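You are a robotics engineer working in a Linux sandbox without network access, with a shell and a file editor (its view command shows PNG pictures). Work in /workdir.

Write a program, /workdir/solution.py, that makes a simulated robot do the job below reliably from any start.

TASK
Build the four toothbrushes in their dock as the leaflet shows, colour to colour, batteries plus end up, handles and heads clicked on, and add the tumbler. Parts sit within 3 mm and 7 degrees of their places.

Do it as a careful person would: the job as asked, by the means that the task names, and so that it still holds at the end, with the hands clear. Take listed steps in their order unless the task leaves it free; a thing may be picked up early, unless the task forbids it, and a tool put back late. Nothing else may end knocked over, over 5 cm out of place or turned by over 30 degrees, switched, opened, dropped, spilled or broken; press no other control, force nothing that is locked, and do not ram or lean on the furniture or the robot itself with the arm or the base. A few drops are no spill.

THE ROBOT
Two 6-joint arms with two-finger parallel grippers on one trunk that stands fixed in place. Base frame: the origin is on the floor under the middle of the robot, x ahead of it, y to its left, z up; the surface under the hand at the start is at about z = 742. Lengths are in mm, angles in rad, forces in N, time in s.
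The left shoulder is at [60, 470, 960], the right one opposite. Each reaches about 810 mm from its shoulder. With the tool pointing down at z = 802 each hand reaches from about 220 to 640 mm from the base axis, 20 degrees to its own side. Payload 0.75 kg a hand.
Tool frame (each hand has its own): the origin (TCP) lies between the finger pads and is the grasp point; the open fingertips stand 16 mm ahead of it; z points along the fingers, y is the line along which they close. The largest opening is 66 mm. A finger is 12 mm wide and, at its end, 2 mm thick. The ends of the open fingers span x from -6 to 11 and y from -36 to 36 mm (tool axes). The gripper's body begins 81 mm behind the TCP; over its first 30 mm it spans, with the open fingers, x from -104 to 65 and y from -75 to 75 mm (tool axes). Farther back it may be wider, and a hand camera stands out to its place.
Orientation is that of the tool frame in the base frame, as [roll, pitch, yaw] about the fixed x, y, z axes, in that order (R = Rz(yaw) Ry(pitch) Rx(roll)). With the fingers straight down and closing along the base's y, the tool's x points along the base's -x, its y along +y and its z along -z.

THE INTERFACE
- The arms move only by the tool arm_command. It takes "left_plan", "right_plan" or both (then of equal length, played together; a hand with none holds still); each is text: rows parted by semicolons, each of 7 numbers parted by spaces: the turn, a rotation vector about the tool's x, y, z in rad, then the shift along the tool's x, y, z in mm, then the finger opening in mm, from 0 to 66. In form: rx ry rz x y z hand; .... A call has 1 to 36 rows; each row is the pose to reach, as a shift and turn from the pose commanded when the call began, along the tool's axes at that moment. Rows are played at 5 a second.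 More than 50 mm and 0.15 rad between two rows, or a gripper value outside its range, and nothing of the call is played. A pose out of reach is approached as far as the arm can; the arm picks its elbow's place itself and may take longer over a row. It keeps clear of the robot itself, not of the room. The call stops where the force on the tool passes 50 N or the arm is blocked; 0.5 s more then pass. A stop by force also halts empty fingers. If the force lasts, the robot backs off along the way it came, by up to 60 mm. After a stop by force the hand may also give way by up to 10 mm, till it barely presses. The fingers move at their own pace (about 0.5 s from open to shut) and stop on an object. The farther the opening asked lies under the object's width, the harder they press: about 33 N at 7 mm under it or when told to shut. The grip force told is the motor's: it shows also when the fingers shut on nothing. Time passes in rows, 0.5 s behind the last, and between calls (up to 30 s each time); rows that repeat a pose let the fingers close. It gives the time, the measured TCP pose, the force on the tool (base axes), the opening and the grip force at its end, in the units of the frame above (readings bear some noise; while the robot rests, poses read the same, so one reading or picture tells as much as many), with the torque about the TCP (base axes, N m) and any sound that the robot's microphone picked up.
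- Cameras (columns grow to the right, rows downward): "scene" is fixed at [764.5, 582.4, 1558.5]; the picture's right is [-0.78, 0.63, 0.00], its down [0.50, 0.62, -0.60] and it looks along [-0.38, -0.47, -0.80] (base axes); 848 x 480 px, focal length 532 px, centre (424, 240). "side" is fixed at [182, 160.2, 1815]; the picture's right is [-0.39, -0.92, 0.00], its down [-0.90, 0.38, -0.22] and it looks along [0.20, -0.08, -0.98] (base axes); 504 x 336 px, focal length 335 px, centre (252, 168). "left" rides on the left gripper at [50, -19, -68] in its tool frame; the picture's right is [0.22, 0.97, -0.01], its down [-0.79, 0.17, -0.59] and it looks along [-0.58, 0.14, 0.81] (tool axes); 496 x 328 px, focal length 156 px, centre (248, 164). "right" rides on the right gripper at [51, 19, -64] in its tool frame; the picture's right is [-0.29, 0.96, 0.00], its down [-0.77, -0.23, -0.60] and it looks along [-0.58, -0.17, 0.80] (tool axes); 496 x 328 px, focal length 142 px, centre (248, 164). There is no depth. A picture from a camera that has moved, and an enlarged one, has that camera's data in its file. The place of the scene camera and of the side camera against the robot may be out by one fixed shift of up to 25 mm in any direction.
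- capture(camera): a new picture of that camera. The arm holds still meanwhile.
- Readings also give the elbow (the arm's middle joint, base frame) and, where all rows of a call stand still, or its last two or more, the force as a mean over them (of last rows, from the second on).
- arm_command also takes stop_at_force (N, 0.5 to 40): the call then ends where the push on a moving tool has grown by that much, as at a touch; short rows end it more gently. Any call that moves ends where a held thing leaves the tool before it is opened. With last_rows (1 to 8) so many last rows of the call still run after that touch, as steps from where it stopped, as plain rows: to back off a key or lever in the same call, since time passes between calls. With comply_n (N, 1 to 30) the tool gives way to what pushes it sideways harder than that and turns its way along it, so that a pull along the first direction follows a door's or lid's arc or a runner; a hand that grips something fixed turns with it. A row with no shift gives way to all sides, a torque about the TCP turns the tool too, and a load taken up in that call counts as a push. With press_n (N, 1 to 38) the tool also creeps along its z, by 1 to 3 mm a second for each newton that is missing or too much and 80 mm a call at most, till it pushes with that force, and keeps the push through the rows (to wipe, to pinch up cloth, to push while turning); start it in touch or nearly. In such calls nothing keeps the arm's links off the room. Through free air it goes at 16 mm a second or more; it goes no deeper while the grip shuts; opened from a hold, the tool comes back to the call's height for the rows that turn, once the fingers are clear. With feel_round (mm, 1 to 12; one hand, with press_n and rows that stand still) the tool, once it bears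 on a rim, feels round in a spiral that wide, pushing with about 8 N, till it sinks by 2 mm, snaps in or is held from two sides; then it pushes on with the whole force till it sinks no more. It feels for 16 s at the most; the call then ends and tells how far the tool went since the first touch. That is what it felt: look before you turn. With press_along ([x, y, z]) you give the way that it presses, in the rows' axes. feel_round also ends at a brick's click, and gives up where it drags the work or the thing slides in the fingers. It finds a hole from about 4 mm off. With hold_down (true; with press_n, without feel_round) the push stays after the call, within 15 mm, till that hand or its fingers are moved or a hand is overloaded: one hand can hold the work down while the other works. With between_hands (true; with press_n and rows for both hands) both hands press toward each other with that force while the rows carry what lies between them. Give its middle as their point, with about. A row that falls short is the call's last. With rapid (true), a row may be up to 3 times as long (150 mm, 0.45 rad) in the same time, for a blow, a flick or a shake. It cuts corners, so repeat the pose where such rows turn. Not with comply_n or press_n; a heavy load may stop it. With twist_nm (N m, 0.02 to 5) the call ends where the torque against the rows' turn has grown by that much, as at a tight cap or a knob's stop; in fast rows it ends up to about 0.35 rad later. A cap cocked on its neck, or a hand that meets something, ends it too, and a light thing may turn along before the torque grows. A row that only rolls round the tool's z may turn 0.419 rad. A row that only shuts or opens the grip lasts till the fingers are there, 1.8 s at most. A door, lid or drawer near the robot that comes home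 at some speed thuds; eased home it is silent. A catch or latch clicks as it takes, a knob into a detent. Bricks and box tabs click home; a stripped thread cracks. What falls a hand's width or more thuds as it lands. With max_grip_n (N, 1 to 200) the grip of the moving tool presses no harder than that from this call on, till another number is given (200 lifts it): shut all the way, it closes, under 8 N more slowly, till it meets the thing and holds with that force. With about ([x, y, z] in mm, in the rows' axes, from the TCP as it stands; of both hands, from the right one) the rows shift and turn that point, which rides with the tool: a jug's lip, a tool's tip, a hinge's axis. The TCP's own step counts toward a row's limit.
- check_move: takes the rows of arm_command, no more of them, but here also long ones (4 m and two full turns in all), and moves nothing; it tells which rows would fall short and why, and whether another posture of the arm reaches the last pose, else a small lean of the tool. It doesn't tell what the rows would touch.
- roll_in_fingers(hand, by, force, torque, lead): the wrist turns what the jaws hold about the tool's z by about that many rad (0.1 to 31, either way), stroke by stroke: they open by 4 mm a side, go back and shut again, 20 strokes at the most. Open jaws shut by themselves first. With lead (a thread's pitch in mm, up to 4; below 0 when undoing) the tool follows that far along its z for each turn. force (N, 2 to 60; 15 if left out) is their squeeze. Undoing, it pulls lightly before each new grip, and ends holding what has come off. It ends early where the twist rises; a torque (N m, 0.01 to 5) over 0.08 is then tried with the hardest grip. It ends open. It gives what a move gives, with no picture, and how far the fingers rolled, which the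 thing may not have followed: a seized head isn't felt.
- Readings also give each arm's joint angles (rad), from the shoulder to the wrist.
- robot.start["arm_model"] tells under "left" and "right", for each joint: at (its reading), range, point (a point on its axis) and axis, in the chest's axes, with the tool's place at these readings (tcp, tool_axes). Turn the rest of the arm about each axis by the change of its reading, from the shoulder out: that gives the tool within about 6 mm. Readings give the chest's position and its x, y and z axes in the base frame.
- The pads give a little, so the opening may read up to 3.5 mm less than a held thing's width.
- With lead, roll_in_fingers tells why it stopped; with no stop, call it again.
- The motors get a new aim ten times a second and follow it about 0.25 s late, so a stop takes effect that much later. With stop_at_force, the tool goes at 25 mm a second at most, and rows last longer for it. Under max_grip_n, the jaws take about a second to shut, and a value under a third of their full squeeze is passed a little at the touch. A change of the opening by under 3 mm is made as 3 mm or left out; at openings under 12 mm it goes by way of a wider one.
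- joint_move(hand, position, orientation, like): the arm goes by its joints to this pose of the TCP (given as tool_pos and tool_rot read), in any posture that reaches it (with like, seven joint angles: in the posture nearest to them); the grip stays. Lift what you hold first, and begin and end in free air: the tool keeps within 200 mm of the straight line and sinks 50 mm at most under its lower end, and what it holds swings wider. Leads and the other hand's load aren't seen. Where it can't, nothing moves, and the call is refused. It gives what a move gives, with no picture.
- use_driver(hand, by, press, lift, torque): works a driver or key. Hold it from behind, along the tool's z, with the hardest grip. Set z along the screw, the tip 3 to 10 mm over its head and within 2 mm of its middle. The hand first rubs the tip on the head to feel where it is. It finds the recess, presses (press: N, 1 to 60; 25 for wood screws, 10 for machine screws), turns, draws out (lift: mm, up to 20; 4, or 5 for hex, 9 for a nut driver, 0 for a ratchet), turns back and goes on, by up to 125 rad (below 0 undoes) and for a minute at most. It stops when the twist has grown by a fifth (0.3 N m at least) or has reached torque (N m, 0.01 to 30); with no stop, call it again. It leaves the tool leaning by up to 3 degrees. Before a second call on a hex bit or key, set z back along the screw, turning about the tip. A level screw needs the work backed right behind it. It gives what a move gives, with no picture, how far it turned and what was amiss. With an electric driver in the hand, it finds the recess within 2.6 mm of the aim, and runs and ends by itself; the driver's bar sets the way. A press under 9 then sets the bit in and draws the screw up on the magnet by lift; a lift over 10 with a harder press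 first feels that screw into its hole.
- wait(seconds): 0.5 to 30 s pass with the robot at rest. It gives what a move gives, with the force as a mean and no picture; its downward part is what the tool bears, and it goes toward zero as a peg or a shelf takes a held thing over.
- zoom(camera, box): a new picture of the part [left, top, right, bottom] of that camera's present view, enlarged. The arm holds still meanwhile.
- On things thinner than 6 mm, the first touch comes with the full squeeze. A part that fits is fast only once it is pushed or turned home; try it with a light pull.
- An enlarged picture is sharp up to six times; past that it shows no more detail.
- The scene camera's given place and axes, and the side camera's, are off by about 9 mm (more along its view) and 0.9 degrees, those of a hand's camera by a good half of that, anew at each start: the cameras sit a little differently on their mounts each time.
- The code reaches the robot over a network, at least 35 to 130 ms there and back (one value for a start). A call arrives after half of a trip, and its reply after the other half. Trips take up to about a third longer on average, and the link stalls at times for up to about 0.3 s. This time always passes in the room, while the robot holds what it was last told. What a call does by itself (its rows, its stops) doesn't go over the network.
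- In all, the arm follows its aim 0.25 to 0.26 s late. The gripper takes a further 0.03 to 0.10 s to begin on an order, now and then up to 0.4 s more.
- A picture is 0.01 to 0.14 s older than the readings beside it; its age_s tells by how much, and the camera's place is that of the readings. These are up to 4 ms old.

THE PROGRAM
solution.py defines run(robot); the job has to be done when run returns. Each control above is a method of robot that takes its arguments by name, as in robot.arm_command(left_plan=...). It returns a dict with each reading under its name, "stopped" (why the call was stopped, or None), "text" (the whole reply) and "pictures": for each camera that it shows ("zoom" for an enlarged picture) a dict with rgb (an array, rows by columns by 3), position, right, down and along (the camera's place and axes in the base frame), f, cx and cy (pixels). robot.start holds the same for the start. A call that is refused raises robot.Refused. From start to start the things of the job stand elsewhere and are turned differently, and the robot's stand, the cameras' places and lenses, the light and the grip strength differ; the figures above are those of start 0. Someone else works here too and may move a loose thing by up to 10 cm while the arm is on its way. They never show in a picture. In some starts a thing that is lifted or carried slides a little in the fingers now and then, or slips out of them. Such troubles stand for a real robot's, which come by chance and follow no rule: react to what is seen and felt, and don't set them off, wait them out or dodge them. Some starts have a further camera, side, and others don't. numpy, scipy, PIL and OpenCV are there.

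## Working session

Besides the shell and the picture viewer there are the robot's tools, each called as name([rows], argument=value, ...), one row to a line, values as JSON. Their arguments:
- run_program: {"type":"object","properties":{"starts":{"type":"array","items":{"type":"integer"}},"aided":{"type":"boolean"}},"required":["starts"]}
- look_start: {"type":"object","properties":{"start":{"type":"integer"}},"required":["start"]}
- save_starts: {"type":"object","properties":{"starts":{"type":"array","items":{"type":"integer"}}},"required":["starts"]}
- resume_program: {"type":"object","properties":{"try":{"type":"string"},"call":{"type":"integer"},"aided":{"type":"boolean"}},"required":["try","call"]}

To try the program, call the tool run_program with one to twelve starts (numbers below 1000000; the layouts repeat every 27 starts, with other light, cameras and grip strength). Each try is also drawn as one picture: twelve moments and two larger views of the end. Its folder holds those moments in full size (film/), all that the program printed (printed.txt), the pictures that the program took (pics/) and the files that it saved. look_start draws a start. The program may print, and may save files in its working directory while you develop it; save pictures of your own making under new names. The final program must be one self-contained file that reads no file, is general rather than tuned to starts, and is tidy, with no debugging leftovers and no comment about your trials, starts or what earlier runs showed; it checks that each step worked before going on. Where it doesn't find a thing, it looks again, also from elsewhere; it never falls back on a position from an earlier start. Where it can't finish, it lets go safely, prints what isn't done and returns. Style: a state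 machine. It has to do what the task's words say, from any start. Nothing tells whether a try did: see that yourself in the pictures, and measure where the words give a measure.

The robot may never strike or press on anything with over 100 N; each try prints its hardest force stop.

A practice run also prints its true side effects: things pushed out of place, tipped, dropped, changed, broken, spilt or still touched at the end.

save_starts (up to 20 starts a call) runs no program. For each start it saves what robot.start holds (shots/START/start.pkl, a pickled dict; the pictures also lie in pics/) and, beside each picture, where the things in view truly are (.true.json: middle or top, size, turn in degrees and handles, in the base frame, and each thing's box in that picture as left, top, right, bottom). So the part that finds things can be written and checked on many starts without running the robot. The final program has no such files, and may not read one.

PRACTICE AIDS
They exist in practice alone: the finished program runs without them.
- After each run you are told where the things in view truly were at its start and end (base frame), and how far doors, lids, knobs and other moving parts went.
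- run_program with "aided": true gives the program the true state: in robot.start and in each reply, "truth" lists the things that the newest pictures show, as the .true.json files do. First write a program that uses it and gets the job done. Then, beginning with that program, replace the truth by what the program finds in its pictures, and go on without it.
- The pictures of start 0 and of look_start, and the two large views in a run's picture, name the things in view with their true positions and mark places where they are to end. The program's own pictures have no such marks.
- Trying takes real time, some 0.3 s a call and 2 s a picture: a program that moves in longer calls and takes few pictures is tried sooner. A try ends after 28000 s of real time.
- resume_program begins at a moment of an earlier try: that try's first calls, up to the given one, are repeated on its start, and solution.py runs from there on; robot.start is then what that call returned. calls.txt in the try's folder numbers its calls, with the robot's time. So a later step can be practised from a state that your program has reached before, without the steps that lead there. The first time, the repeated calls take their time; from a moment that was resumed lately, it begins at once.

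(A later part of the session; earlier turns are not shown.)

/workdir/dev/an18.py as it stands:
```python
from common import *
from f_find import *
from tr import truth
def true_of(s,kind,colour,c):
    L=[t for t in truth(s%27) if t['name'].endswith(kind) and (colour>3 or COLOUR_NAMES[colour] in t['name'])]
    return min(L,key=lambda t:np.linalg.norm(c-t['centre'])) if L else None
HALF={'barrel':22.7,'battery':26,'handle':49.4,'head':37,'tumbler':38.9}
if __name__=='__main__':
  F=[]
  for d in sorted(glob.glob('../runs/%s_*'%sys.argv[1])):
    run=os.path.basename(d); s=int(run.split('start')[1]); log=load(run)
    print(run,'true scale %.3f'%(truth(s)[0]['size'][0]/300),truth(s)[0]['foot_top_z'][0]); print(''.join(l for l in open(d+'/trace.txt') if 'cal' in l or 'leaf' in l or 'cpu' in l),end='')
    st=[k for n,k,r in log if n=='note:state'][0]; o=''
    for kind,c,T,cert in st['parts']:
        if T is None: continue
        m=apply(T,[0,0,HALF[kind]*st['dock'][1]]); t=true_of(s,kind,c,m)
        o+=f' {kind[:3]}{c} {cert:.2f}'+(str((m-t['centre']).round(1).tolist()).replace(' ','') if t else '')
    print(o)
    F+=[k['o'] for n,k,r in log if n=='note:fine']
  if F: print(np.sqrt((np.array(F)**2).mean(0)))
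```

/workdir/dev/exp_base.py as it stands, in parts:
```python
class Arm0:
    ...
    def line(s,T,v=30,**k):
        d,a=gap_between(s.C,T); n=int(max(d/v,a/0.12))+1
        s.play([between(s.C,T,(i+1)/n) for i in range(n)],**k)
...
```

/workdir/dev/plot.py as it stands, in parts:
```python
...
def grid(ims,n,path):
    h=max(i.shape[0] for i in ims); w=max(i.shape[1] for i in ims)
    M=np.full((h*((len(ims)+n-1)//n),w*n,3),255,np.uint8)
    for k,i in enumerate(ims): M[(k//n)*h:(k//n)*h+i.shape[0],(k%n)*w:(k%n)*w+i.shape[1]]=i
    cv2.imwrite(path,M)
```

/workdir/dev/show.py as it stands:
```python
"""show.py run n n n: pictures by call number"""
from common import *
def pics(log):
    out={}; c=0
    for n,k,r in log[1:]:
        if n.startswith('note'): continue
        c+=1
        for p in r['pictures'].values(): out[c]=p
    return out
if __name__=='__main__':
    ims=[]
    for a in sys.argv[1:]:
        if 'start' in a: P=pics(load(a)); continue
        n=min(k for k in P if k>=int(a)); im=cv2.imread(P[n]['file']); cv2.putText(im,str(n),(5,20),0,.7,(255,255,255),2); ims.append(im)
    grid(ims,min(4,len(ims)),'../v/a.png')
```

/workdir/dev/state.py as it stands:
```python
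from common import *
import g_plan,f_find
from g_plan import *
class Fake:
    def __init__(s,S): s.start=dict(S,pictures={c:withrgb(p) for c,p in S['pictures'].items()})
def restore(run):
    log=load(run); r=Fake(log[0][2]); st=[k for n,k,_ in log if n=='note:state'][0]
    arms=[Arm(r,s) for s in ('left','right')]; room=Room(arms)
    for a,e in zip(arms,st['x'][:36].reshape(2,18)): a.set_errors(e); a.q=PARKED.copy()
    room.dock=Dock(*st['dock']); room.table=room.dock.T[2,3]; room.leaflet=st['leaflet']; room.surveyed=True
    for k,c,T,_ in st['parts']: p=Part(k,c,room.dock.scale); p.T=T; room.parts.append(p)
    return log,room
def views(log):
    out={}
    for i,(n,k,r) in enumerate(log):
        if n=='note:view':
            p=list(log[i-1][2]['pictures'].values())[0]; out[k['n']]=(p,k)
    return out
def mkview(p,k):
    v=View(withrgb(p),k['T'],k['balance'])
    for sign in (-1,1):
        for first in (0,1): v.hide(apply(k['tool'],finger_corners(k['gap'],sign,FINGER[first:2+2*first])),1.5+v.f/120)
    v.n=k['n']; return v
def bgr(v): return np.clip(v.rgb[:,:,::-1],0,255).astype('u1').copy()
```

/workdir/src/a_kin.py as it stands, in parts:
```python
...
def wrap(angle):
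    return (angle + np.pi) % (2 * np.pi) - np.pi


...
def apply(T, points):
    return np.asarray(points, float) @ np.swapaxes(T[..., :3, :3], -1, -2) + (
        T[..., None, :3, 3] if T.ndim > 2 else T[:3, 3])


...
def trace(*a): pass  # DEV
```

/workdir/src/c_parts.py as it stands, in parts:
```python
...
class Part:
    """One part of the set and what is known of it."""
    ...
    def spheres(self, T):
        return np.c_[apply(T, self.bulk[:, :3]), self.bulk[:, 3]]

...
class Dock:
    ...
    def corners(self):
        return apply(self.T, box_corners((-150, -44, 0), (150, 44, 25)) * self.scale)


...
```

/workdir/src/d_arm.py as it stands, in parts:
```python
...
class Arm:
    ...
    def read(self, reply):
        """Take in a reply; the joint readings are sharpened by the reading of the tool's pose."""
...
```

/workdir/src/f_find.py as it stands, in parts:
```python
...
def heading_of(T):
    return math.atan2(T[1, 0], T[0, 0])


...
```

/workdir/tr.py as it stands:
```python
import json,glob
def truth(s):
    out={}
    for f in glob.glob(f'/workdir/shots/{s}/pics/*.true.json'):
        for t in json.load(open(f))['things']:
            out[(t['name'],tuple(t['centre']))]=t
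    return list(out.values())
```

run_program(starts=[0,1,2,3,4,5,6,7,8,9,12,13])

```text
start 0: the program ran to its end; ended at 207 s after 156 calls; force stops 0; side effects: none; picture: runs/012_start0/film.png
truly, at the start (base frame, mm): toothbrush dock middle [366.0, -22.0, 759.0], turned -81.0 degrees; orange battery barrel middle [258.0, 176.0, 764.0], turned 24.0 degrees; battery middle [618.0, 312.0, 768.0], turned -140.0 degrees; green battery barrel middle [312.0, 230.0, 764.0], turned -35.0 degrees; battery middle [366.0, 389.0, 768.0], turned 170.0 degrees; purple battery barrel middle [237.0, 447.0, 764.0], turned 21.0 degrees; battery middle [479.0, 9.0, 768.0], turned -65.0 degrees; blue battery barrel middle [570.0, 445.0, 764.0], turned 138.0 degrees; battery middle [398.0, 266.0, 768.0], turned 128.0 degrees; rinsing tumbler middle [474.0, 111.0, 780.0], turned 51.0 degrees; orange motor handle middle [484.0, -225.0, 754.0], turned -170.0 degrees; orange brush head middle [331.0, -275.0, 791.0], turned -109.0 degrees; green motor handle middle [560.0, -149.0, 754.0], turned -104.0 degrees; green brush head middle [330.0, -243.0, 791.0], turned -104.0 degrees; purple motor handle middle [555.0, -352.0, 754.0], turned 158.0 degrees; purple brush head middle [317.0, -355.0, 791.0], turned -110.0 degrees
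truly, at the end (base frame, mm): toothbrush dock middle [366.0, -22.0, 759.0], turned -81.0 degrees; orange battery barrel middle [258.0, 176.0, 764.0], turned 24.0 degrees; battery middle [618.0, 312.0, 768.0], turned -140.0 degrees; green battery barrel middle [312.0, 230.0, 764.0], turned -35.0 degrees; battery middle [366.0, 389.0, 768.0], turned 170.0 degrees; purple battery barrel middle [237.0, 447.0, 764.0], turned 21.0 degrees; battery middle [479.0, 9.0, 768.0], turned -65.0 degrees; blue battery barrel middle [570.0, 445.0, 764.0], turned 138.0 degrees; battery middle [398.0, 266.0, 768.0], turned 128.0 degrees; rinsing tumbler middle [474.0, 111.0, 780.0], turned 51.0 degrees; orange motor handle middle [484.0, -225.0, 754.0], turned -170.0 degrees; orange brush head middle [331.0, -275.0, 791.0], turned -109.0 degrees; green motor handle middle [560.0, -149.0, 754.0], turned -104.0 degrees; green brush head middle [330.0, -243.0, 791.0], turned -104.0 degrees; purple motor handle middle [555.0, -352.0, 754.0], turned 158.0 degrees; purple brush head middle [317.0, -355.0, 791.0], turned -110.0 degrees
missing [] 156

start 1: the program ran to its end; ended at 366 s after 365 calls; force stops 0; side effects: none; picture: runs/012_start1/film.png
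truly, at the start (base frame, mm): toothbrush dock middle [385.0, -59.0, 758.0], turned -103.0 degrees; orange battery barrel middle [466.0, 140.0, 763.0], turned 57.0 degrees; battery middle [388.0, 187.0, 766.0], turned 1.0 degrees; green battery barrel middle [351.0, 410.0, 763.0], turned 35.0 degrees; battery middle [629.0, 255.0, 766.0], turned -106.0 degrees; purple battery barrel middle [378.0, 327.0, 763.0], turned 49.0 degrees; battery middle [563.0, -4.0, 766.0], turned 174.0 degrees; blue battery barrel middle [483.0, 365.0, 763.0], turned -37.0 degrees; battery middle [336.0, 171.0, 766.0], turned -38.0 degrees; rinsing tumbler middle [524.0, -229.0, 778.0], turned 101.0 degrees; orange motor handle middle [442.0, -536.0, 754.0], turned -52.0 degrees; orange brush head middle [286.0, -325.0, 788.0], turned -62.0 degrees; green motor handle middle [606.0, -352.0, 754.0], turned -92.0 degrees; green brush head middle [269.0, -291.0, 788.0], turned -58.0 degrees; purple motor handle middle [516.0, -116.0, 754.0], turned 81.0 degrees; purple brush head middle [347.0, -356.0, 788.0], turned -65.0 degrees
truly, at the end (base frame, mm): toothbrush dock middle [385.0, -59.0, 758.0], turned -103.0 degrees; orange battery barrel middle [466.0, 140.0, 763.0], turned 57.0 degrees; battery middle [388.0, 187.0, 766.0], turned 1.0 degrees; green battery barrel middle [351.0, 410.0, 763.0], turned 35.0 degrees; battery middle [629.0, 255.0, 766.0], turned -106.0 degrees; purple battery barrel middle [378.0, 327.0, 763.0], turned 49.0 degrees; battery middle [563.0, -4.0, 766.0], turned 174.0 degrees; blue battery barrel middle [483.0, 365.0, 763.0], turned -37.0 degrees; battery middle [336.0, 171.0, 766.0], turned -38.0 degrees; rinsing tumbler middle [524.0, -229.0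, 778.0], turned 101.0 degrees; orange motor handle middle [442.0, -536.0, 754.0], turned -52.0 degrees; orange brush head middle [286.0, -325.0, 788.0], turned -62.0 degrees; green motor handle middle [606.0, -352.0, 754.0], turned -92.0 degrees; green brush head middle [269.0, -291.0, 788.0], turned -58.0 degrees; purple motor handle middle [516.0, -116.0, 754.0], turned 81.0 degrees; purple brush head middle [347.0, -356.0, 788.0], turned -65.0 degrees
missing [] 365

start 2: the program ran to its end; ended at 309 s after 242 calls; force stops 0; side effects: none; picture: runs/012_start2/film.png
truly, at the start (base frame, mm): toothbrush dock middle [402.0, 121.0, 755.0], turned -170.0 degrees; orange battery barrel middle [226.0, 470.0, 759.0], turned -132.0 degrees; battery middle [202.0, 571.0, 762.0], turned 111.0 degrees; green battery barrel middle [565.0, 477.0, 759.0], turned 7.0 degrees; battery middle [548.0, 214.0, 762.0], turned 160.0 degrees; purple battery barrel middle [401.0, 263.0, 759.0], turned 73.0 degrees; battery middle [283.0, 296.0, 762.0], turned 58.0 degrees; blue battery barrel middle [448.0, 200.0, 759.0], turned 47.0 degrees; battery middle [257.0, 180.0, 762.0], turned -126.0 degrees; rinsing tumbler middle [266.0, 345.0, 774.0], turned -148.0 degrees; orange motor handle middle [453.0, -129.0, 750.0], turned 16.0 degrees; orange brush head middle [314.0, -191.0, 784.0], turned -92.0 degrees; green motor handle middle [535.0, 5.0, 750.0], turned -3.0 degrees; green brush head middle [317.0, -89.0, 784.0], turned -92.0 degrees; purple motor handle middle [479.0, 261.0, 750.0], turned 128.0 degrees; purple brush head middle [315.0, -140.0, 784.0], turned -92.0 degrees
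truly, at the end (base frame, mm): toothbrush dock middle [402.0, 121.0, 755.0], turned -170.0 degrees; orange battery barrel middle [226.0, 470.0, 759.0], turned -132.0 degrees; battery middle [202.0, 571.0, 762.0], turned 111.0 degrees; green battery barrel middle [565.0, 477.0, 759.0], turned 7.0 degrees; battery middle [548.0, 214.0, 762.0], turned 160.0 degrees; purple battery barrel middle [401.0, 263.0, 759.0], turned 73.0 degrees; battery middle [283.0, 296.0, 762.0], turned 58.0 degrees; blue battery barrel middle [448.0, 200.0, 759.0], turned 47.0 degrees; battery middle [257.0, 180.0, 762.0], turned -126.0 degrees; rinsing tumbler middle [266.0, 345.0, 774.0], turned -148.0 degrees; orange motor handle middle [453.0, -129.0, 750.0], turned 16.0 degrees; orange brush head middle [314.0, -191.0, 784.0], turned -92.0 degrees; green motor handle middle [535.0, 5.0, 750.0], turned -3.0 degrees; green brush head middle [317.0, -89.0, 784.0], turned -92.0 degrees; purple motor handle middle [479.0, 261.0, 750.0], turned 128.0 degrees; purple brush head middle [315.0, -140.0, 784.0], turned -92.0 degrees
missing [] 242

start 3: the program ran to its end; ended at 279 s after 231 calls; force stops 0; side effects: none; picture: runs/012_start3/film.png
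truly, at the start (base frame, mm): toothbrush dock middle [352.0, 118.0, 764.0], turned -86.0 degrees; orange battery barrel middle [420.0, 589.0, 769.0], turned 10.0 degrees; battery middle [453.0, 511.0, 772.0], turned -136.0 degrees; green battery barrel middle [283.0, 23.0, 769.0], turned -59.0 degrees; battery middle [473.0, 253.0, 772.0], turned -63.0 degrees; purple battery barrel middle [563.0, 361.0, 769.0], turned -13.0 degrees; battery middle [420.0, 253.0, 772.0], turned 16.0 degrees; blue battery barrel middle [263.0, 497.0, 769.0], turned -124.0 degrees; battery middle [444.0, 40.0, 772.0], turned -126.0 degrees; rinsing tumbler middle [534.0, 133.0, 785.0], turned -59.0 degrees; orange motor handle middle [539.0, -50.0, 758.0], turned -176.0 degrees; orange brush head middle [269.0, -217.0, 796.0], turned -133.0 degrees; green motor handle middle [623.0, -245.0, 758.0], turned -96.0 degrees; green brush head middle [329.0, -126.0, 796.0], turned -114.0 degrees; purple motor handle middle [388.0, -273.0, 758.0], turned -159.0 degrees; purple brush head middle [222.0, -242.0, 796.0], turned -138.0 degrees
truly, at the end (base frame, mm): toothbrush dock middle [352.0, 118.0, 764.0], turned -86.0 degrees; orange battery barrel middle [420.0, 589.0, 769.0], turned 10.0 degrees; battery middle [453.0, 511.0, 772.0], turned -136.0 degrees; green battery barrel middle [283.0, 23.0, 769.0], turned -59.0 degrees; battery middle [473.0, 253.0, 772.0], turned -63.0 degrees; purple battery barrel middle [563.0, 361.0, 769.0], turned -13.0 degrees; battery middle [420.0, 253.0, 772.0], turned 16.0 degrees; blue battery barrel middle [263.0, 497.0, 769.0], turned -124.0 degrees; battery middle [444.0, 40.0, 772.0], turned -126.0 degrees; rinsing tumbler middle [534.0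, 133.0, 785.0], turned -59.0 degrees; orange motor handle middle [539.0, -50.0, 758.0], turned -176.0 degrees; orange brush head middle [269.0, -217.0, 796.0], turned -133.0 degrees; green motor handle middle [623.0, -245.0, 758.0], turned -96.0 degrees; green brush head middle [329.0, -126.0, 796.0], turned -114.0 degrees; purple motor handle middle [388.0, -273.0, 758.0], turned -159.0 degrees; purple brush head middle [222.0, -242.0, 796.0], turned -138.0 degrees
missing [] 231

start 4: the program ran to its end; ended at 249 s after 193 calls; force stops 0; side effects: none; picture: runs/012_start4/film.png
truly, at the start (base frame, mm): toothbrush dock middle [359.0, -80.0, 761.0], turned -100.0 degrees; orange battery barrel middle [448.0, 338.0, 766.0], turned -82.0 degrees; battery middle [363.0, 281.0, 770.0], turned -9.0 degrees; green battery barrel middle [467.0, -106.0, 766.0], turned -118.0 degrees; battery middle [445.0, 279.0, 770.0], turned 168.0 degrees; purple battery barrel middle [555.0, 121.0, 766.0], turned -79.0 degrees; battery middle [524.0, -67.0, 770.0], turned 21.0 degrees; blue battery barrel middle [596.0, 311.0, 766.0], turned 102.0 degrees; battery middle [356.0, 246.0, 770.0], turned 174.0 degrees; rinsing tumbler middle [440.0, -209.0, 783.0], turned 89.0 degrees; orange motor handle middle [494.0, -323.0, 755.0], turned 1.0 degrees; orange brush head middle [231.0, -319.0, 794.0], turned -95.0 degrees; green motor handle middle [405.0, -444.0, 755.0], turned -136.0 degrees; green brush head middle [262.0, -410.0, 794.0], turned -45.0 degrees; purple motor handle middle [457.0, -1.0, 755.0], turned 28.0 degrees; purple brush head middle [236.0, -360.0, 794.0], turned -88.0 degrees
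truly, at the end (base frame, mm): toothbrush dock middle [359.0, -80.0, 761.0], turned -100.0 degrees; orange battery barrel middle [448.0, 338.0, 766.0], turned -82.0 degrees; battery middle [363.0, 281.0, 770.0], turned -9.0 degrees; green battery barrel middle [467.0, -106.0, 766.0], turned -118.0 degrees; battery middle [445.0, 279.0, 770.0], turned 168.0 degrees; purple battery barrel middle [555.0, 121.0, 766.0], turned -79.0 degrees; battery middle [524.0, -67.0, 770.0], turned 21.0 degrees; blue battery barrel middle [596.0, 311.0, 766.0], turned 102.0 degrees; battery middle [356.0, 246.0, 770.0], turned 174.0 degrees; rinsing tumbler middle [440.0, -209.0, 783.0], turned 89.0 degrees; orange motor handle middle [494.0, -323.0, 755.0], turned 1.0 degrees; orange brush head middle [231.0, -319.0, 794.0], turned -95.0 degrees; green motor handle middle [405.0, -444.0, 755.0], turned -136.0 degrees; green brush head middle [262.0, -410.0, 794.0], turned -45.0 degrees; purple motor handle middle [457.0, -1.0, 755.0], turned 28.0 degrees; purple brush head middle [236.0, -360.0, 794.0], turned -88.0 degrees
missing [] 193

start 5: the program ran to its end; ended at 196 s after 135 calls; force stops 0; side effects: none; picture: runs/012_start5/film.png
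truly, at the start (base frame, mm): toothbrush dock middle [337.0, -2.0, 763.0], turned -73.0 degrees; orange battery barrel middle [299.0, 183.0, 768.0], turned -32.0 degrees; battery middle [528.0, 183.0, 771.0], turned 156.0 degrees; green battery barrel middle [446.0, 140.0, 768.0], turned -13.0 degrees; battery middle [311.0, 286.0, 771.0], turned -34.0 degrees; purple battery barrel middle [366.0, 238.0, 768.0], turned 133.0 degrees; battery middle [450.0, 53.0, 771.0], turned -12.0 degrees; blue battery barrel middle [380.0, 437.0, 768.0], turned 145.0 degrees; battery middle [271.0, 346.0, 771.0], turned 92.0 degrees; rinsing tumbler middle [497.0, 120.0, 783.0], turned 38.0 degrees; orange motor handle middle [576.0, -30.0, 757.0], turned 123.0 degrees; orange brush head middle [396.0, -288.0, 794.0], turned -100.0 degrees; green motor handle middle [550.0, -119.0, 757.0], turned -166.0 degrees; green brush head middle [436.0, -253.0, 794.0], turned -117.0 degrees; purple motor handle middle [469.0, -85.0, 757.0], turned 136.0 degrees; purple brush head middle [395.0, -336.0, 794.0], turned -95.0 degrees
truly, at the end (base frame, mm): toothbrush dock middle [337.0, -2.0, 763.0], turned -73.0 degrees; orange battery barrel middle [299.0, 183.0, 768.0], turned -32.0 degrees; battery middle [528.0, 183.0, 771.0], turned 156.0 degrees; green battery barrel middle [446.0, 140.0, 768.0], turned -13.0 degrees; battery middle [311.0, 286.0, 771.0], turned -34.0 degrees; purple battery barrel middle [366.0, 238.0, 768.0], turned 133.0 degrees; battery middle [450.0, 53.0, 771.0], turned -12.0 degrees; blue battery barrel middle [380.0, 437.0, 768.0], turned 145.0 degrees; battery middle [271.0, 346.0, 771.0], turned 92.0 degrees; rinsing tumbler middle [497.0, 120.0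, 783.0], turned 38.0 degrees; orange motor handle middle [576.0, -30.0, 757.0], turned 123.0 degrees; orange brush head middle [396.0, -288.0, 794.0], turned -100.0 degrees; green motor handle middle [550.0, -119.0, 757.0], turned -166.0 degrees; green brush head middle [436.0, -253.0, 794.0], turned -117.0 degrees; purple motor handle middle [469.0, -85.0, 757.0], turned 136.0 degrees; purple brush head middle [395.0, -336.0, 794.0], turned -95.0 degrees
missing [] 135

start 6: the program ran to its end; ended at 212 s after 156 calls; force stops 0; side effects: none; picture: runs/012_start6/film.png
truly, at the start (base frame, mm): toothbrush dock middle [346.0, 33.0, 751.0], turned 94.0 degrees; orange battery barrel middle [472.0, 169.0, 757.0], turned 42.0 degrees; battery middle [306.0, 459.0, 760.0], turned 177.0 degrees; green battery barrel middle [578.0, 261.0, 757.0], turned 171.0 degrees; battery middle [521.0, 169.0, 760.0], turned 79.0 degrees; purple battery barrel middle [235.0, 270.0, 757.0], turned 90.0 degrees; battery middle [500.0, 120.0, 760.0], turned 62.0 degrees; blue battery barrel middle [526.0, 359.0, 757.0], turned 4.0 degrees; battery middle [618.0, 369.0, 760.0], turned -163.0 degrees; rinsing tumbler middle [407.0, 277.0, 773.0], turned -90.0 degrees; orange motor handle middle [640.0, -330.0, 746.0], turned 58.0 degrees; orange brush head middle [367.0, -299.0, 783.0], turned -53.0 degrees; green motor handle middle [464.0, -199.0, 746.0], turned 14.0 degrees; green brush head middle [312.0, -223.0, 783.0], turned -53.0 degrees; purple motor handle middle [442.0, 39.0, 746.0], turned -154.0 degrees; purple brush head middle [340.0, -261.0, 783.0], turned -53.0 degrees
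truly, at the end (base frame, mm): toothbrush dock middle [346.0, 33.0, 751.0], turned 94.0 degrees; orange battery barrel middle [472.0, 169.0, 757.0], turned 42.0 degrees; battery middle [306.0, 459.0, 760.0], turned 177.0 degrees; green battery barrel middle [578.0, 261.0, 757.0], turned 171.0 degrees; battery middle [521.0, 169.0, 760.0], turned 79.0 degrees; purple battery barrel middle [235.0, 270.0, 757.0], turned 90.0 degrees; battery middle [500.0, 120.0, 760.0], turned 62.0 degrees; blue battery barrel middle [526.0, 359.0, 757.0], turned 4.0 degrees; battery middle [618.0, 369.0, 760.0], turned -163.0 degrees; rinsing tumbler middle [407.0, 277.0, 773.0], turned -90.0 degrees; orange motor handle middle [640.0, -330.0, 746.0], turned 58.0 degrees; orange brush head middle [367.0, -299.0, 783.0], turned -53.0 degrees; green motor handle middle [464.0, -199.0, 746.0], turned 14.0 degrees; green brush head middle [312.0, -223.0, 783.0], turned -53.0 degrees; purple motor handle middle [442.0, 39.0, 746.0], turned -154.0 degrees; purple brush head middle [340.0, -261.0, 783.0], turned -53.0 degrees
missing [] 156

start 7: the program ran to its end; ended at 357 s after 244 calls; force stops 0; side effects: none; picture: runs/012_start7/film.png
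truly, at the start (base frame, mm): toothbrush dock middle [411.0, -27.0, 757.0], turned 29.0 degrees; orange battery barrel middle [356.0, 478.0, 762.0], turned 169.0 degrees; battery middle [487.0, 132.0, 765.0], turned -157.0 degrees; green battery barrel middle [584.0, 447.0, 762.0], turned 23.0 degrees; battery middle [486.0, 255.0, 765.0], turned 116.0 degrees; purple battery barrel middle [235.0, 174.0, 762.0], turned -67.0 degrees; battery middle [442.0, 131.0, 765.0], turned -165.0 degrees; blue battery barrel middle [279.0, 393.0, 762.0], turned 39.0 degrees; battery middle [512.0, 368.0, 765.0], turned 161.0 degrees; rinsing tumbler middle [356.0, 208.0, 777.0], turned 34.0 degrees; orange motor handle middle [426.0, -364.0, 751.0], turned 157.0 degrees; orange brush head middle [274.0, -277.0, 788.0], turned -81.0 degrees; green motor handle middle [571.0, -270.0, 751.0], turned -39.0 degrees; green brush head middle [265.0, -378.0, 788.0], turned -83.0 degrees; purple motor handle middle [290.0, 97.0, 751.0], turned -88.0 degrees; purple brush head middle [265.0, -336.0, 788.0], turned -95.0 degrees
truly, at the end (base frame, mm): toothbrush dock middle [411.0, -27.0, 757.0], turned 29.0 degrees; orange battery barrel middle [356.0, 478.0, 762.0], turned 169.0 degrees; battery middle [487.0, 132.0, 765.0], turned -157.0 degrees; green battery barrel middle [584.0, 447.0, 762.0], turned 23.0 degrees; battery middle [486.0, 255.0, 765.0], turned 116.0 degrees; purple battery barrel middle [235.0, 174.0, 762.0], turned -67.0 degrees; battery middle [442.0, 131.0, 765.0], turned -165.0 degrees; blue battery barrel middle [279.0, 393.0, 762.0], turned 39.0 degrees; battery middle [512.0, 368.0, 765.0], turned 161.0 degrees; rinsing tumbler middle [356.0, 208.0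, 777.0], turned 34.0 degrees; orange motor handle middle [426.0, -364.0, 751.0], turned 157.0 degrees; orange brush head middle [274.0, -277.0, 788.0], turned -81.0 degrees; green motor handle middle [571.0, -270.0, 751.0], turned -39.0 degrees; green brush head middle [265.0, -378.0, 788.0], turned -83.0 degrees; purple motor handle middle [290.0, 97.0, 751.0], turned -88.0 degrees; purple brush head middle [265.0, -336.0, 788.0], turned -95.0 degrees
missing [] 244

start 8: the program ran to its end; ended at 225 s after 186 calls; force stops 0; side effects: none; picture: runs/012_start8/film.png
truly, at the start (base frame, mm): toothbrush dock middle [302.0, 23.0, 766.0], turned -95.0 degrees; orange battery barrel middle [223.0, 282.0, 771.0], turned 174.0 degrees; battery middle [261.0, 476.0, 774.0], turned -3.0 degrees; green battery barrel middle [510.0, 254.0, 771.0], turned 92.0 degrees; battery middle [406.0, 160.0, 774.0], turned 21.0 degrees; purple battery barrel middle [392.0, 510.0, 771.0], turned 73.0 degrees; battery middle [480.0, 127.0, 774.0], turned -158.0 degrees; blue battery barrel middle [459.0, 171.0, 771.0], turned 68.0 degrees; battery middle [335.0, 261.0, 774.0], turned -146.0 degrees; rinsing tumbler middle [555.0, -33.0, 786.0], turned -174.0 degrees; orange motor handle middle [429.0, 35.0, 761.0], turned 53.0 degrees; orange brush head middle [238.0, -276.0, 796.0], turned -110.0 degrees; green motor handle middle [466.0, -99.0, 761.0], turned -128.0 degrees; green brush head middle [262.0, -227.0, 796.0], turned -66.0 degrees; purple motor handle middle [361.0, -309.0, 761.0], turned 59.0 degrees; purple brush head middle [228.0, -329.0, 796.0], turned -121.0 degrees
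truly, at the end (base frame, mm): toothbrush dock middle [302.0, 23.0, 766.0], turned -95.0 degrees; orange battery barrel middle [223.0, 282.0, 771.0], turned 174.0 degrees; battery middle [261.0, 476.0, 774.0], turned -3.0 degrees; green battery barrel middle [510.0, 254.0, 771.0], turned 92.0 degrees; battery middle [406.0, 160.0, 774.0], turned 21.0 degrees; purple battery barrel middle [392.0, 510.0, 771.0], turned 73.0 degrees; battery middle [480.0, 127.0, 774.0], turned -158.0 degrees; blue battery barrel middle [459.0, 171.0, 771.0], turned 68.0 degrees; battery middle [335.0, 261.0, 774.0], turned -146.0 degrees; rinsing tumbler middle [555.0, -33.0, 786.0], turned -174.0 degrees; orange motor handle middle [429.0, 35.0, 761.0], turned 53.0 degrees; orange brush head middle [238.0, -276.0, 796.0], turned -110.0 degrees; green motor handle middle [466.0, -99.0, 761.0], turned -128.0 degrees; green brush head middle [262.0, -227.0, 796.0], turned -66.0 degrees; purple motor handle middle [361.0, -309.0, 761.0], turned 59.0 degrees; purple brush head middle [228.0, -329.0, 796.0], turned -121.0 degrees
missing [] 186

start 9: the program ran to its end; ended at 201 s after 160 calls; force stops 0; side effects: none; picture: runs/012_start9/film.png
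truly, at the start (base frame, mm): toothbrush dock middle [335.0, -19.0, 761.0], turned -97.0 degrees; orange battery barrel middle [667.0, 251.0, 766.0], turned -43.0 degrees; battery middle [443.0, 462.0, 769.0], turned 70.0 degrees; green battery barrel middle [320.0, 321.0, 766.0], turned 130.0 degrees; battery middle [336.0, 470.0, 769.0], turned 93.0 degrees; purple battery barrel middle [420.0, 169.0, 766.0], turned 2.0 degrees; battery middle [543.0, 212.0, 769.0], turned -76.0 degrees; blue battery barrel middle [500.0, 199.0, 766.0], turned 42.0 degrees; battery middle [297.0, 210.0, 769.0], turned -112.0 degrees; rinsing tumbler middle [519.0, 39.0, 781.0], turned -122.0 degrees; orange motor handle middle [480.0, -311.0, 756.0], turned -108.0 degrees; orange brush head middle [222.0, -270.0, 792.0], turned -73.0 degrees; green motor handle middle [346.0, -418.0, 756.0], turned -145.0 degrees; green brush head middle [257.0, -364.0, 792.0], turned -67.0 degrees; purple motor handle middle [453.0, -47.0, 756.0], turned 57.0 degrees; purple brush head middle [221.0, -213.0, 792.0], turned -83.0 degrees
truly, at the end (base frame, mm): toothbrush dock middle [335.0, -19.0, 761.0], turned -97.0 degrees; orange battery barrel middle [667.0, 251.0, 766.0], turned -43.0 degrees; battery middle [443.0, 462.0, 769.0], turned 70.0 degrees; green battery barrel middle [320.0, 321.0, 766.0], turned 130.0 degrees; battery middle [336.0, 470.0, 769.0], turned 93.0 degrees; purple battery barrel middle [420.0, 169.0, 766.0], turned 2.0 degrees; battery middle [543.0, 212.0, 769.0], turned -76.0 degrees; blue battery barrel middle [500.0, 199.0, 766.0], turned 42.0 degrees; battery middle [297.0, 210.0, 769.0], turned -112.0 degrees; rinsing tumbler middle [519.0, 39.0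, 781.0], turned -122.0 degrees; orange motor handle middle [480.0, -311.0, 756.0], turned -108.0 degrees; orange brush head middle [222.0, -270.0, 792.0], turned -73.0 degrees; green motor handle middle [346.0, -418.0, 756.0], turned -145.0 degrees; green brush head middle [257.0, -364.0, 792.0], turned -67.0 degrees; purple motor handle middle [453.0, -47.0, 756.0], turned 57.0 degrees; purple brush head middle [221.0, -213.0, 792.0], turned -83.0 degrees
missing [] 160

start 12: the program ran to its end; ended at 225 s after 177 calls; force stops 0; side effects: none; picture: runs/012_start12/film.png
truly, at the start (base frame, mm): toothbrush dock middle [395.0, -15.0, 758.0], turned -77.0 degrees; orange battery barrel middle [513.0, 226.0, 764.0], turned -179.0 degrees; battery middle [245.0, 63.0, 767.0], turned -174.0 degrees; green battery barrel middle [233.0, 108.0, 764.0], turned 74.0 degrees; battery middle [289.0, -35.0, 767.0], turned -123.0 degrees; purple battery barrel middle [457.0, 378.0, 764.0], turned 24.0 degrees; battery middle [278.0, 429.0, 767.0], turned -4.0 degrees; blue battery barrel middle [251.0, 376.0, 764.0], turned -58.0 degrees; battery middle [508.0, 342.0, 767.0], turned -162.0 degrees; rinsing tumbler middle [551.0, -22.0, 780.0], turned 104.0 degrees; orange motor handle middle [455.0, 99.0, 753.0], turned 19.0 degrees; orange brush head middle [310.0, -327.0, 791.0], turned -91.0 degrees; green motor handle middle [534.0, -167.0, 753.0], turned -130.0 degrees; green brush head middle [311.0, -226.0, 791.0], turned -91.0 degrees; purple motor handle middle [700.0, -327.0, 753.0], turned -140.0 degrees; purple brush head middle [310.0, -276.0, 791.0], turned -91.0 degrees
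truly, at the end (base frame, mm): toothbrush dock middle [395.0, -15.0, 758.0], turned -77.0 degrees; orange battery barrel middle [513.0, 226.0, 764.0], turned -179.0 degrees; battery middle [245.0, 63.0, 767.0], turned -174.0 degrees; green battery barrel middle [233.0, 108.0, 764.0], turned 74.0 degrees; battery middle [289.0, -35.0, 767.0], turned -123.0 degrees; purple battery barrel middle [457.0, 378.0, 764.0], turned 24.0 degrees; battery middle [278.0, 429.0, 767.0], turned -4.0 degrees; blue battery barrel middle [251.0, 376.0, 764.0], turned -58.0 degrees; battery middle [508.0, 342.0, 767.0], turned -162.0 degrees; rinsing tumbler middle [551.0, -22.0, 780.0], turned 104.0 degrees; orange motor handle middle [455.0, 99.0, 753.0], turned 19.0 degrees; orange brush head middle [310.0, -327.0, 791.0], turned -91.0 degrees; green motor handle middle [534.0, -167.0, 753.0], turned -130.0 degrees; green brush head middle [311.0, -226.0, 791.0], turned -91.0 degrees; purple motor handle middle [700.0, -327.0, 753.0], turned -140.0 degrees; purple brush head middle [310.0, -276.0, 791.0], turned -91.0 degrees
missing [] 177

start 13: the program ran to its end; ended at 189 s after 138 calls; force stops 0; side effects: none; picture: runs/012_start13/film.png
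truly, at the start (base frame, mm): toothbrush dock middle [460.0, 63.0, 755.0], turned -83.0 degrees; orange battery barrel middle [338.0, 291.0, 760.0], turned -152.0 degrees; battery middle [379.0, 264.0, 763.0], turned 2.0 degrees; green battery barrel middle [544.0, 548.0, 760.0], turned 117.0 degrees; battery middle [380.0, 424.0, 763.0], turned 67.0 degrees; purple battery barrel middle [420.0, 512.0, 760.0], turned 145.0 degrees; battery middle [555.0, 201.0, 763.0], turned 170.0 degrees; blue battery barrel middle [657.0, 434.0, 760.0], turned 6.0 degrees; battery middle [304.0, 405.0, 763.0], turned 86.0 degrees; rinsing tumbler middle [607.0, 150.0, 776.0], turned -114.0 degrees; orange motor handle middle [641.0, -13.0, 749.0], turned -15.0 degrees; orange brush head middle [415.0, -216.0, 787.0], turned -104.0 degrees; green motor handle middle [598.0, -232.0, 749.0], turned 39.0 degrees; green brush head middle [454.0, -190.0, 787.0], turned -112.0 degrees; purple motor handle middle [548.0, -432.0, 749.0], turned -103.0 degrees; purple brush head middle [386.0, -303.0, 787.0], turned -109.0 degrees
truly, at the end (base frame, mm): toothbrush dock middle [460.0, 63.0, 755.0], turned -83.0 degrees; orange battery barrel middle [338.0, 291.0, 760.0], turned -152.0 degrees; battery middle [379.0, 264.0, 763.0], turned 2.0 degrees; green battery barrel middle [544.0, 548.0, 760.0], turned 117.0 degrees; battery middle [380.0, 424.0, 763.0], turned 67.0 degrees; purple battery barrel middle [420.0, 512.0, 760.0], turned 145.0 degrees; battery middle [555.0, 201.0, 763.0], turned 170.0 degrees; blue battery barrel middle [657.0, 434.0, 760.0], turned 6.0 degrees; battery middle [304.0, 405.0, 763.0], turned 86.0 degrees; rinsing tumbler middle [607.0, 150.0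, 776.0], turned -114.0 degrees; orange motor handle middle [641.0, -13.0, 749.0], turned -15.0 degrees; orange brush head middle [415.0, -216.0, 787.0], turned -104.0 degrees; green motor handle middle [598.0, -232.0, 749.0], turned 39.0 degrees; green brush head middle [454.0, -190.0, 787.0], turned -112.0 degrees; purple motor handle middle [548.0, -432.0, 749.0], turned -103.0 degrees; purple brush head middle [386.0, -303.0, 787.0], turned -109.0 degrees
missing [] 138
```

```bash
cd /workdir/dev && python - <<'E'
s=open('state.py').read()
s=s.replace("room.surveyed=True","room.searching=False; room.bare,room.clutter,room.to_clutter=st['maps']").replace("for k,c,T,_ in st['parts']: p=Part(k,c,room.dock.scale)","for k,c,T,seat in st['parts']: p=Part(k,c,room.dock.scale,seat)")
s+='''
def draw_room(room,title=''):
    im=np.full(room.bare.shape+(3,),150,'u1'); im[room.bare]=235; im[room.clutter]=(150,150,255); im[room.to_clutter==0]=(0,0,200)
    im=cv2.resize(im[::-1,::-1],None,fx=3,fy=3,interpolation=cv2.INTER_NEAREST)
    px=lambda p:(int((684-p[1])*3/8),int((804-p[0])*3/8)); C=[(0,128,255),(0,160,0),(200,0,160),(255,100,0),(160,160,0),0,0,(0,0,0)]
    cv2.polylines(im,[np.array([px(c) for c in room.dock.corners()[[0,2,6,4]]])],True,(0,0,0))
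    for p in room.parts:
        if p.T is not None:
            for s in p.spheres(p.T): cv2.circle(im,px(s),int(s[3]*3/8),C[p.colour],-1)
    if room.leaflet: T,lo,hi=room.leaflet; cv2.line(im,px(apply(T,[lo[0],0,0])),px(apply(T,[hi[0],0,0])),(255,0,0),2)
    cv2.putText(im,title,(5,15),0,.5,(0,0,0)); return im
'''
open('state.py','w').write(s)
E
cat > an29.py <<'E'
from state import *
from an18 import true_of,HALF,truth
ims=[]
for d in sorted(glob.glob('../runs/%s_*'%sys.argv[1])):
    run=os.path.basename(d); s=int(run.split('start')[1]); log,room=restore(run); ims.append(draw_room(room,run))
    A=[];B=[];N=[];Y=[]
    for p in room.parts:
        m=apply(p.T,[0,0,HALF[p.kind]*p.scale]); t=true_of(s,p.kind,p.colour,m)
        if t:
            A.append(m);B.append(t['centre']);N.append(str(p))
            if p.kind=='head': Y.append(np.degrees(wrap(heading_of(p.T)-heading_of(room.dock.T)-np.radians(t['yaw']-truth(s%27)[0]['yaw']))))
    A=np.array(A);B=np.array(B); R,_=Rotation.align_vectors(B-B.mean(0),A-A.mean(0)); e=A-B-np.median(A-B,0); k=np.linalg.norm(e,axis=1).argmax()
    odd=[(str(p),round(p.T[2,2],2),round(p.T[2,3]-room.table)) for p in room.parts if (p.T[2,2]<.9)!=(p.kind=='handle') or abs(p.T[2,3]-room.table-{'handle':14,'head':12}.get(p.kind,0))>3]
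    print(run,'rms',e.std(0),'worst',N[k],e[k],'yaw',np.round(Y),odd,[l.split()[-1] for l in open(d+'/trace.txt') if 'cpu' in l])
grid(ims,3,'../v/a.png')
E
python an29.py 012
```

```text
012_start0 rms [1.23 0.94 0.59] worst blue barrel [ 2.1   0.73 -1.52] yaw [-1. -1.  0.] [] ['18.09']
012_start1 rms [10.26  7.34  2.22] worst orange barrel [40.73 28.84 -8.65] yaw [ 1. -1. -0.] [('orange barrel', np.float64(0.0), 12)] ['67.97']
012_start12 rms [5.51 3.   0.76] worst purple handle [ 6.36  7.68 -0.87] yaw [  0.  -1. -19.] [] ['20.83']
012_start13 rms [2.4  0.89 0.49] worst purple handle [4.75 0.76 0.09] yaw [-0. -1.  0.] [] ['20.73']
012_start2 rms [2.12 1.83 0.78] worst orange handle [-4.36 -1.78 -1.14] yaw [-68.  -0.  -1.] [] ['25.27']
012_start3 rms [1.75 1.27 0.61] worst orange head [ 3.51 -3.17  0.62] yaw [ -0. -49.  -1.] [] ['23.24']
012_start4 rms [2.93 1.22 0.47] worst blue barrel [ 7.55 -2.8  -1.04] yaw [1. 1. 1.] [] ['23.10']
012_start5 rms [1.46 0.98 0.86] worst blue barrel [ 3.69  0.62 -1.16] yaw [-2.  1. 13.] [] ['21.36']
012_start6 rms [1.85 0.67 0.83] worst purple head [3.4  1.31 0.9 ] yaw [-0. -1. -1.] [] ['19.60']
012_start7 rms [1.06 1.04 0.93] worst green barrel [ 2.95  2.15 -0.54] yaw [-0. -0. -0.] [] ['57.32']
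012_start8 rms [1.21 0.58 0.48] worst green head [3.15 1.56 0.42] yaw [ 1. -1. -0.] [] ['17.35']
012_start9 rms [2.51 1.21 0.68] worst green head [ 4.63 -0.21  0.2 ] yaw [3. 4. 2.] [] ['17.08']
```

View /workdir/v/a.png

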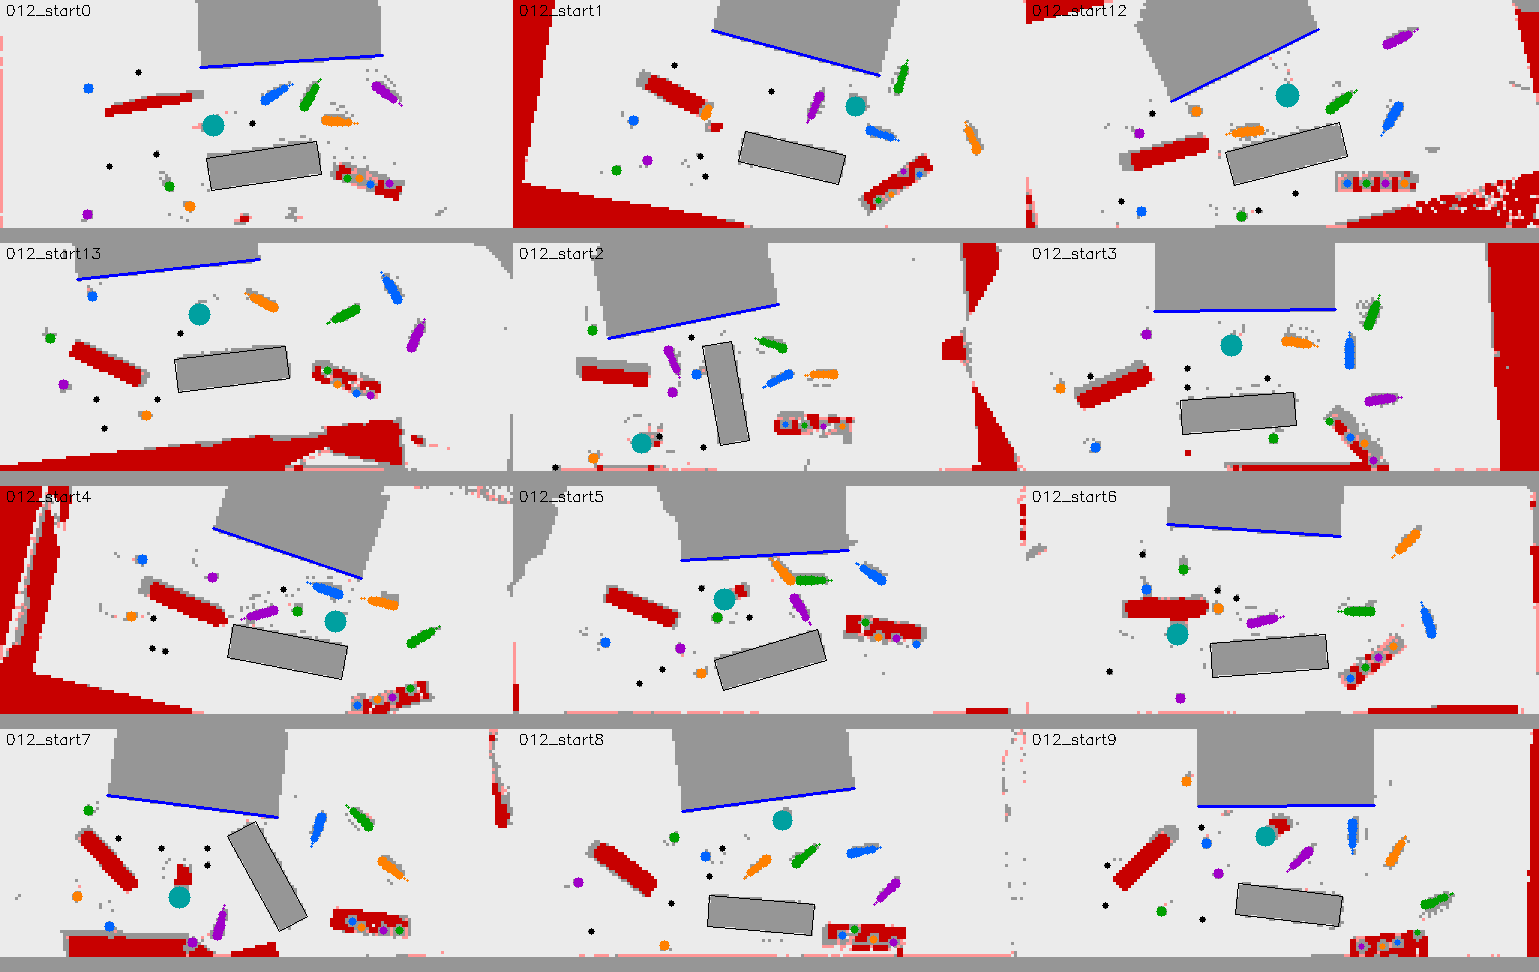

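```bash
cd /workdir/dev && grep -n "scan 0 \[4[4-9].\. *1[2-7]\|orange barrel" ../runs/012_start1/trace.txt | cut -c1-170 | head -20; grep "close orange head" ../runs/012_start2/trace.txt; grep "close green head" ../runs/012_start3/trace.txt;  grep "close purple head" ../runs/012_start12/trace.txt ../runs/012_start5/trace.txt; cat ../runs/012_*/trace.txt | grep close | python -c "
import sys,re,collections
D=collections.defaultdict(list)
for l in sys.stdin:
    m=re.search(r'close (?:\w+ )?(\w+) ([\d.]+) (\d+) ([\d.]+)',l); D[m[1]].append(float(m[4]))
import numpy as np
for k,v in D.items(): print(k,np.histogram(v,np.arange(0.3,1.06,.05))[0])
"
```

```text
37:[65]   close orange barrel 0.24 30 0.24 [-2.65  0.19  0.25] 9.24
41:[70] scan 0 [484. 121. 764.] [('head', 0.0), ('handle', 0.0), ('barrel', 0.18)]
42:[70] scan 0 [448. 151. 764.] [('head', 0.0), ('handle', 0.01), ('barrel', 0.19)]
49:[72]   close orange barrel 0.21 27 0.21 [ 0.02 -0.43 -0.02] -0.21
68:[82] scan 0 [491. 140. 764.] [('head', 0.0), ('handle', 0.0), ('barrel', 0.26)]
69:[82] scan 0 [440. 134. 764.] [('head', 0.0), ('handle', 0.0), ('barrel', 0.24)]
136:[119] scan 0 [467. 166. 764.] [('barrel', 0.16)]
165:[145]   close orange barrel 0.24 29 0.24 [-0.34 -1.06 -0.07] 82.17
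166:[146]   close orange barrel 0.30 28 0.30 [-0.68  0.06 -0.04] -10.57
168:[147]   close orange barrel 0.48 45 0.48 [-0.43  0.09 -0.21] -10.34
169:[148]   close orange barrel 0.36 32 0.36 [-1.67  0.57 -0.29] -8.17
171:[149]   close orange barrel 0.35 32 0.35 [-1.42  0.21 -0.22] -11.25
172:[150]   close orange barrel 0.30 28 0.30 [ 0.16 -0.06 -0.08] -10.61
174:[151]   close orange barrel 0.47 44 0.47 [ 0.19  0.09 -0.31] -9.75
175:[152]   close orange barrel 0.15 14 0.00 [ 2.   -0.25  0.23] 156.18
178:[157]   close orange barrel 0.30 26 0.30 [-1.39  0.27 -0.06] -10.63
179:[158]   close orange barrel 0.23 29 0.23 [-0.54 -1.4  -0.06] 81.22
182:[159]   close orange barrel 0.27 24 0.27 [-2.02 -2.73 -0.29] -11.67
183:[160]   close orange barrel 0.33 29 0.33 [-0.63 -1.61 -0.09] 79.35
189:[164]   close orange barrel 0.49 17 0.49 [-0.6  -3.11  0.11] -100.30
[93]   close orange head 0.85 161 0.85 [ 0.04 -0.59  0.5 ] -92.92
[71]   close green head 1.00 107 1.00 [-0.1   0.35  0.26] -162.82
../runs/012_start12/trace.txt:[122]   close purple head 0.87 184 0.87 [-0.21 -0.38 -0.78] -89.37
../runs/012_start5/trace.txt:[96]   close purple head 0.86 159 0.86 [-0.04 -0.94  0.83] -97.40
barrel [21 15  7 10  7  2  0  2  0  3  5 14 14 10  0]
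battery [ 0  0  2  0  0  0  0  0  2  0  3 10 16 16  1]
handle [ 1  0  0  0  0  0  0  0  0  2  2  7 24 12  1]
head [ 3  1  6  1  1  6  2  3  4  3  6 15 15  8  3]
tumbler [0 1 2 1 0 3 0 2 1 1 3 1 3 1 0]
```

```bash
cd /workdir/dev && grep "close orange barrel" ../runs/012_start1/trace.txt | tail -2; grep "close tumbler" ../runs/012_*/trace.txt | cut -c9-70; grep -c . ../runs/012_start7/trace.txt; grep close ../runs/012_start7/trace.txt | awk '$(NF-4)>0.6 || $(NF-5)>0.6' | tail -2;  python show.py 012_start1 70 82 119 365 012_start3 71 012_start2 93 012_start12 122 012_start5 96
```

```text
[364]   close orange barrel 0.51 38 0.51 [0.12 0.01 0.1 ] 151.51
[365]   close orange barrel 0.69 53 0.69 [ 0.27  0.3  -0.58] 152.03
012_start0/trace.txt:[115]   close tumbler 0.83 45 0.83 [-0.67
012_start1/trace.txt:[118]   close tumbler 0.68 97 0.68 [ 0.07
012_start12/trace.txt:[95]   close tumbler 0.97 127 0.97 [-0.3
012_start13/trace.txt:[66]   close tumbler 0.83 29 0.83 [-0.08
012_start2/trace.txt:[65]   close tumbler 0.49 69 0.49 [-0.22 
012_start2/trace.txt:[203]   close tumbler 0.59 85 0.59 [-0.71
012_start2/trace.txt:[238]   close tumbler 0.66 92 0.66 [0.34 
012_start3/trace.txt:[66]   close tumbler 0.92 97 0.92 [-0.24 
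012_start4/trace.txt:[85]   close tumbler 0.56 74 0.56 [ 0.95 
012_start4/trace.txt:[88]   close tumbler 0.78 104 0.78 [ 0.25
012_start5/trace.txt:[129]   close tumbler 0.12 10 0.00 [ 0.02
012_start5/trace.txt:[135]   close tumbler 0.90 100 0.90 [ 0.1
012_start6/trace.txt:[70]   close tumbler 0.89 127 0.89 [-0.78
012_start7/trace.txt:[76]   close tumbler 0.38 54 0.38 [ 0.22 
012_start7/trace.txt:[156]   close tumbler 0.00 0 0.00 [-0.31 
012_start7/trace.txt:[244]   close tumbler 0.70 100 0.70 [ 1.4
012_start8/trace.txt:[95]   close tumbler 0.91 130 0.91 [-0.25
012_start9/trace.txt:[122]   close tumbler 0.55 78 0.55 [ 0.06
012_start9/trace.txt:[158]   close tumbler 0.82 116 0.82 [-0.0
012_start9/trace.txt:[159]   close tumbler 0.43 33 0.43 [-0.08
012_start9/trace.txt:[160]   close tumbler 0.42 32 0.42 [ 4.96
132
[181]   close green head 0.44 72 0.31 [ 3.21 -1.43  0.13] 58.29
[244]   close tumbler 0.70 100 0.70 [ 1.4   0.73 -0.62] 7.28
```

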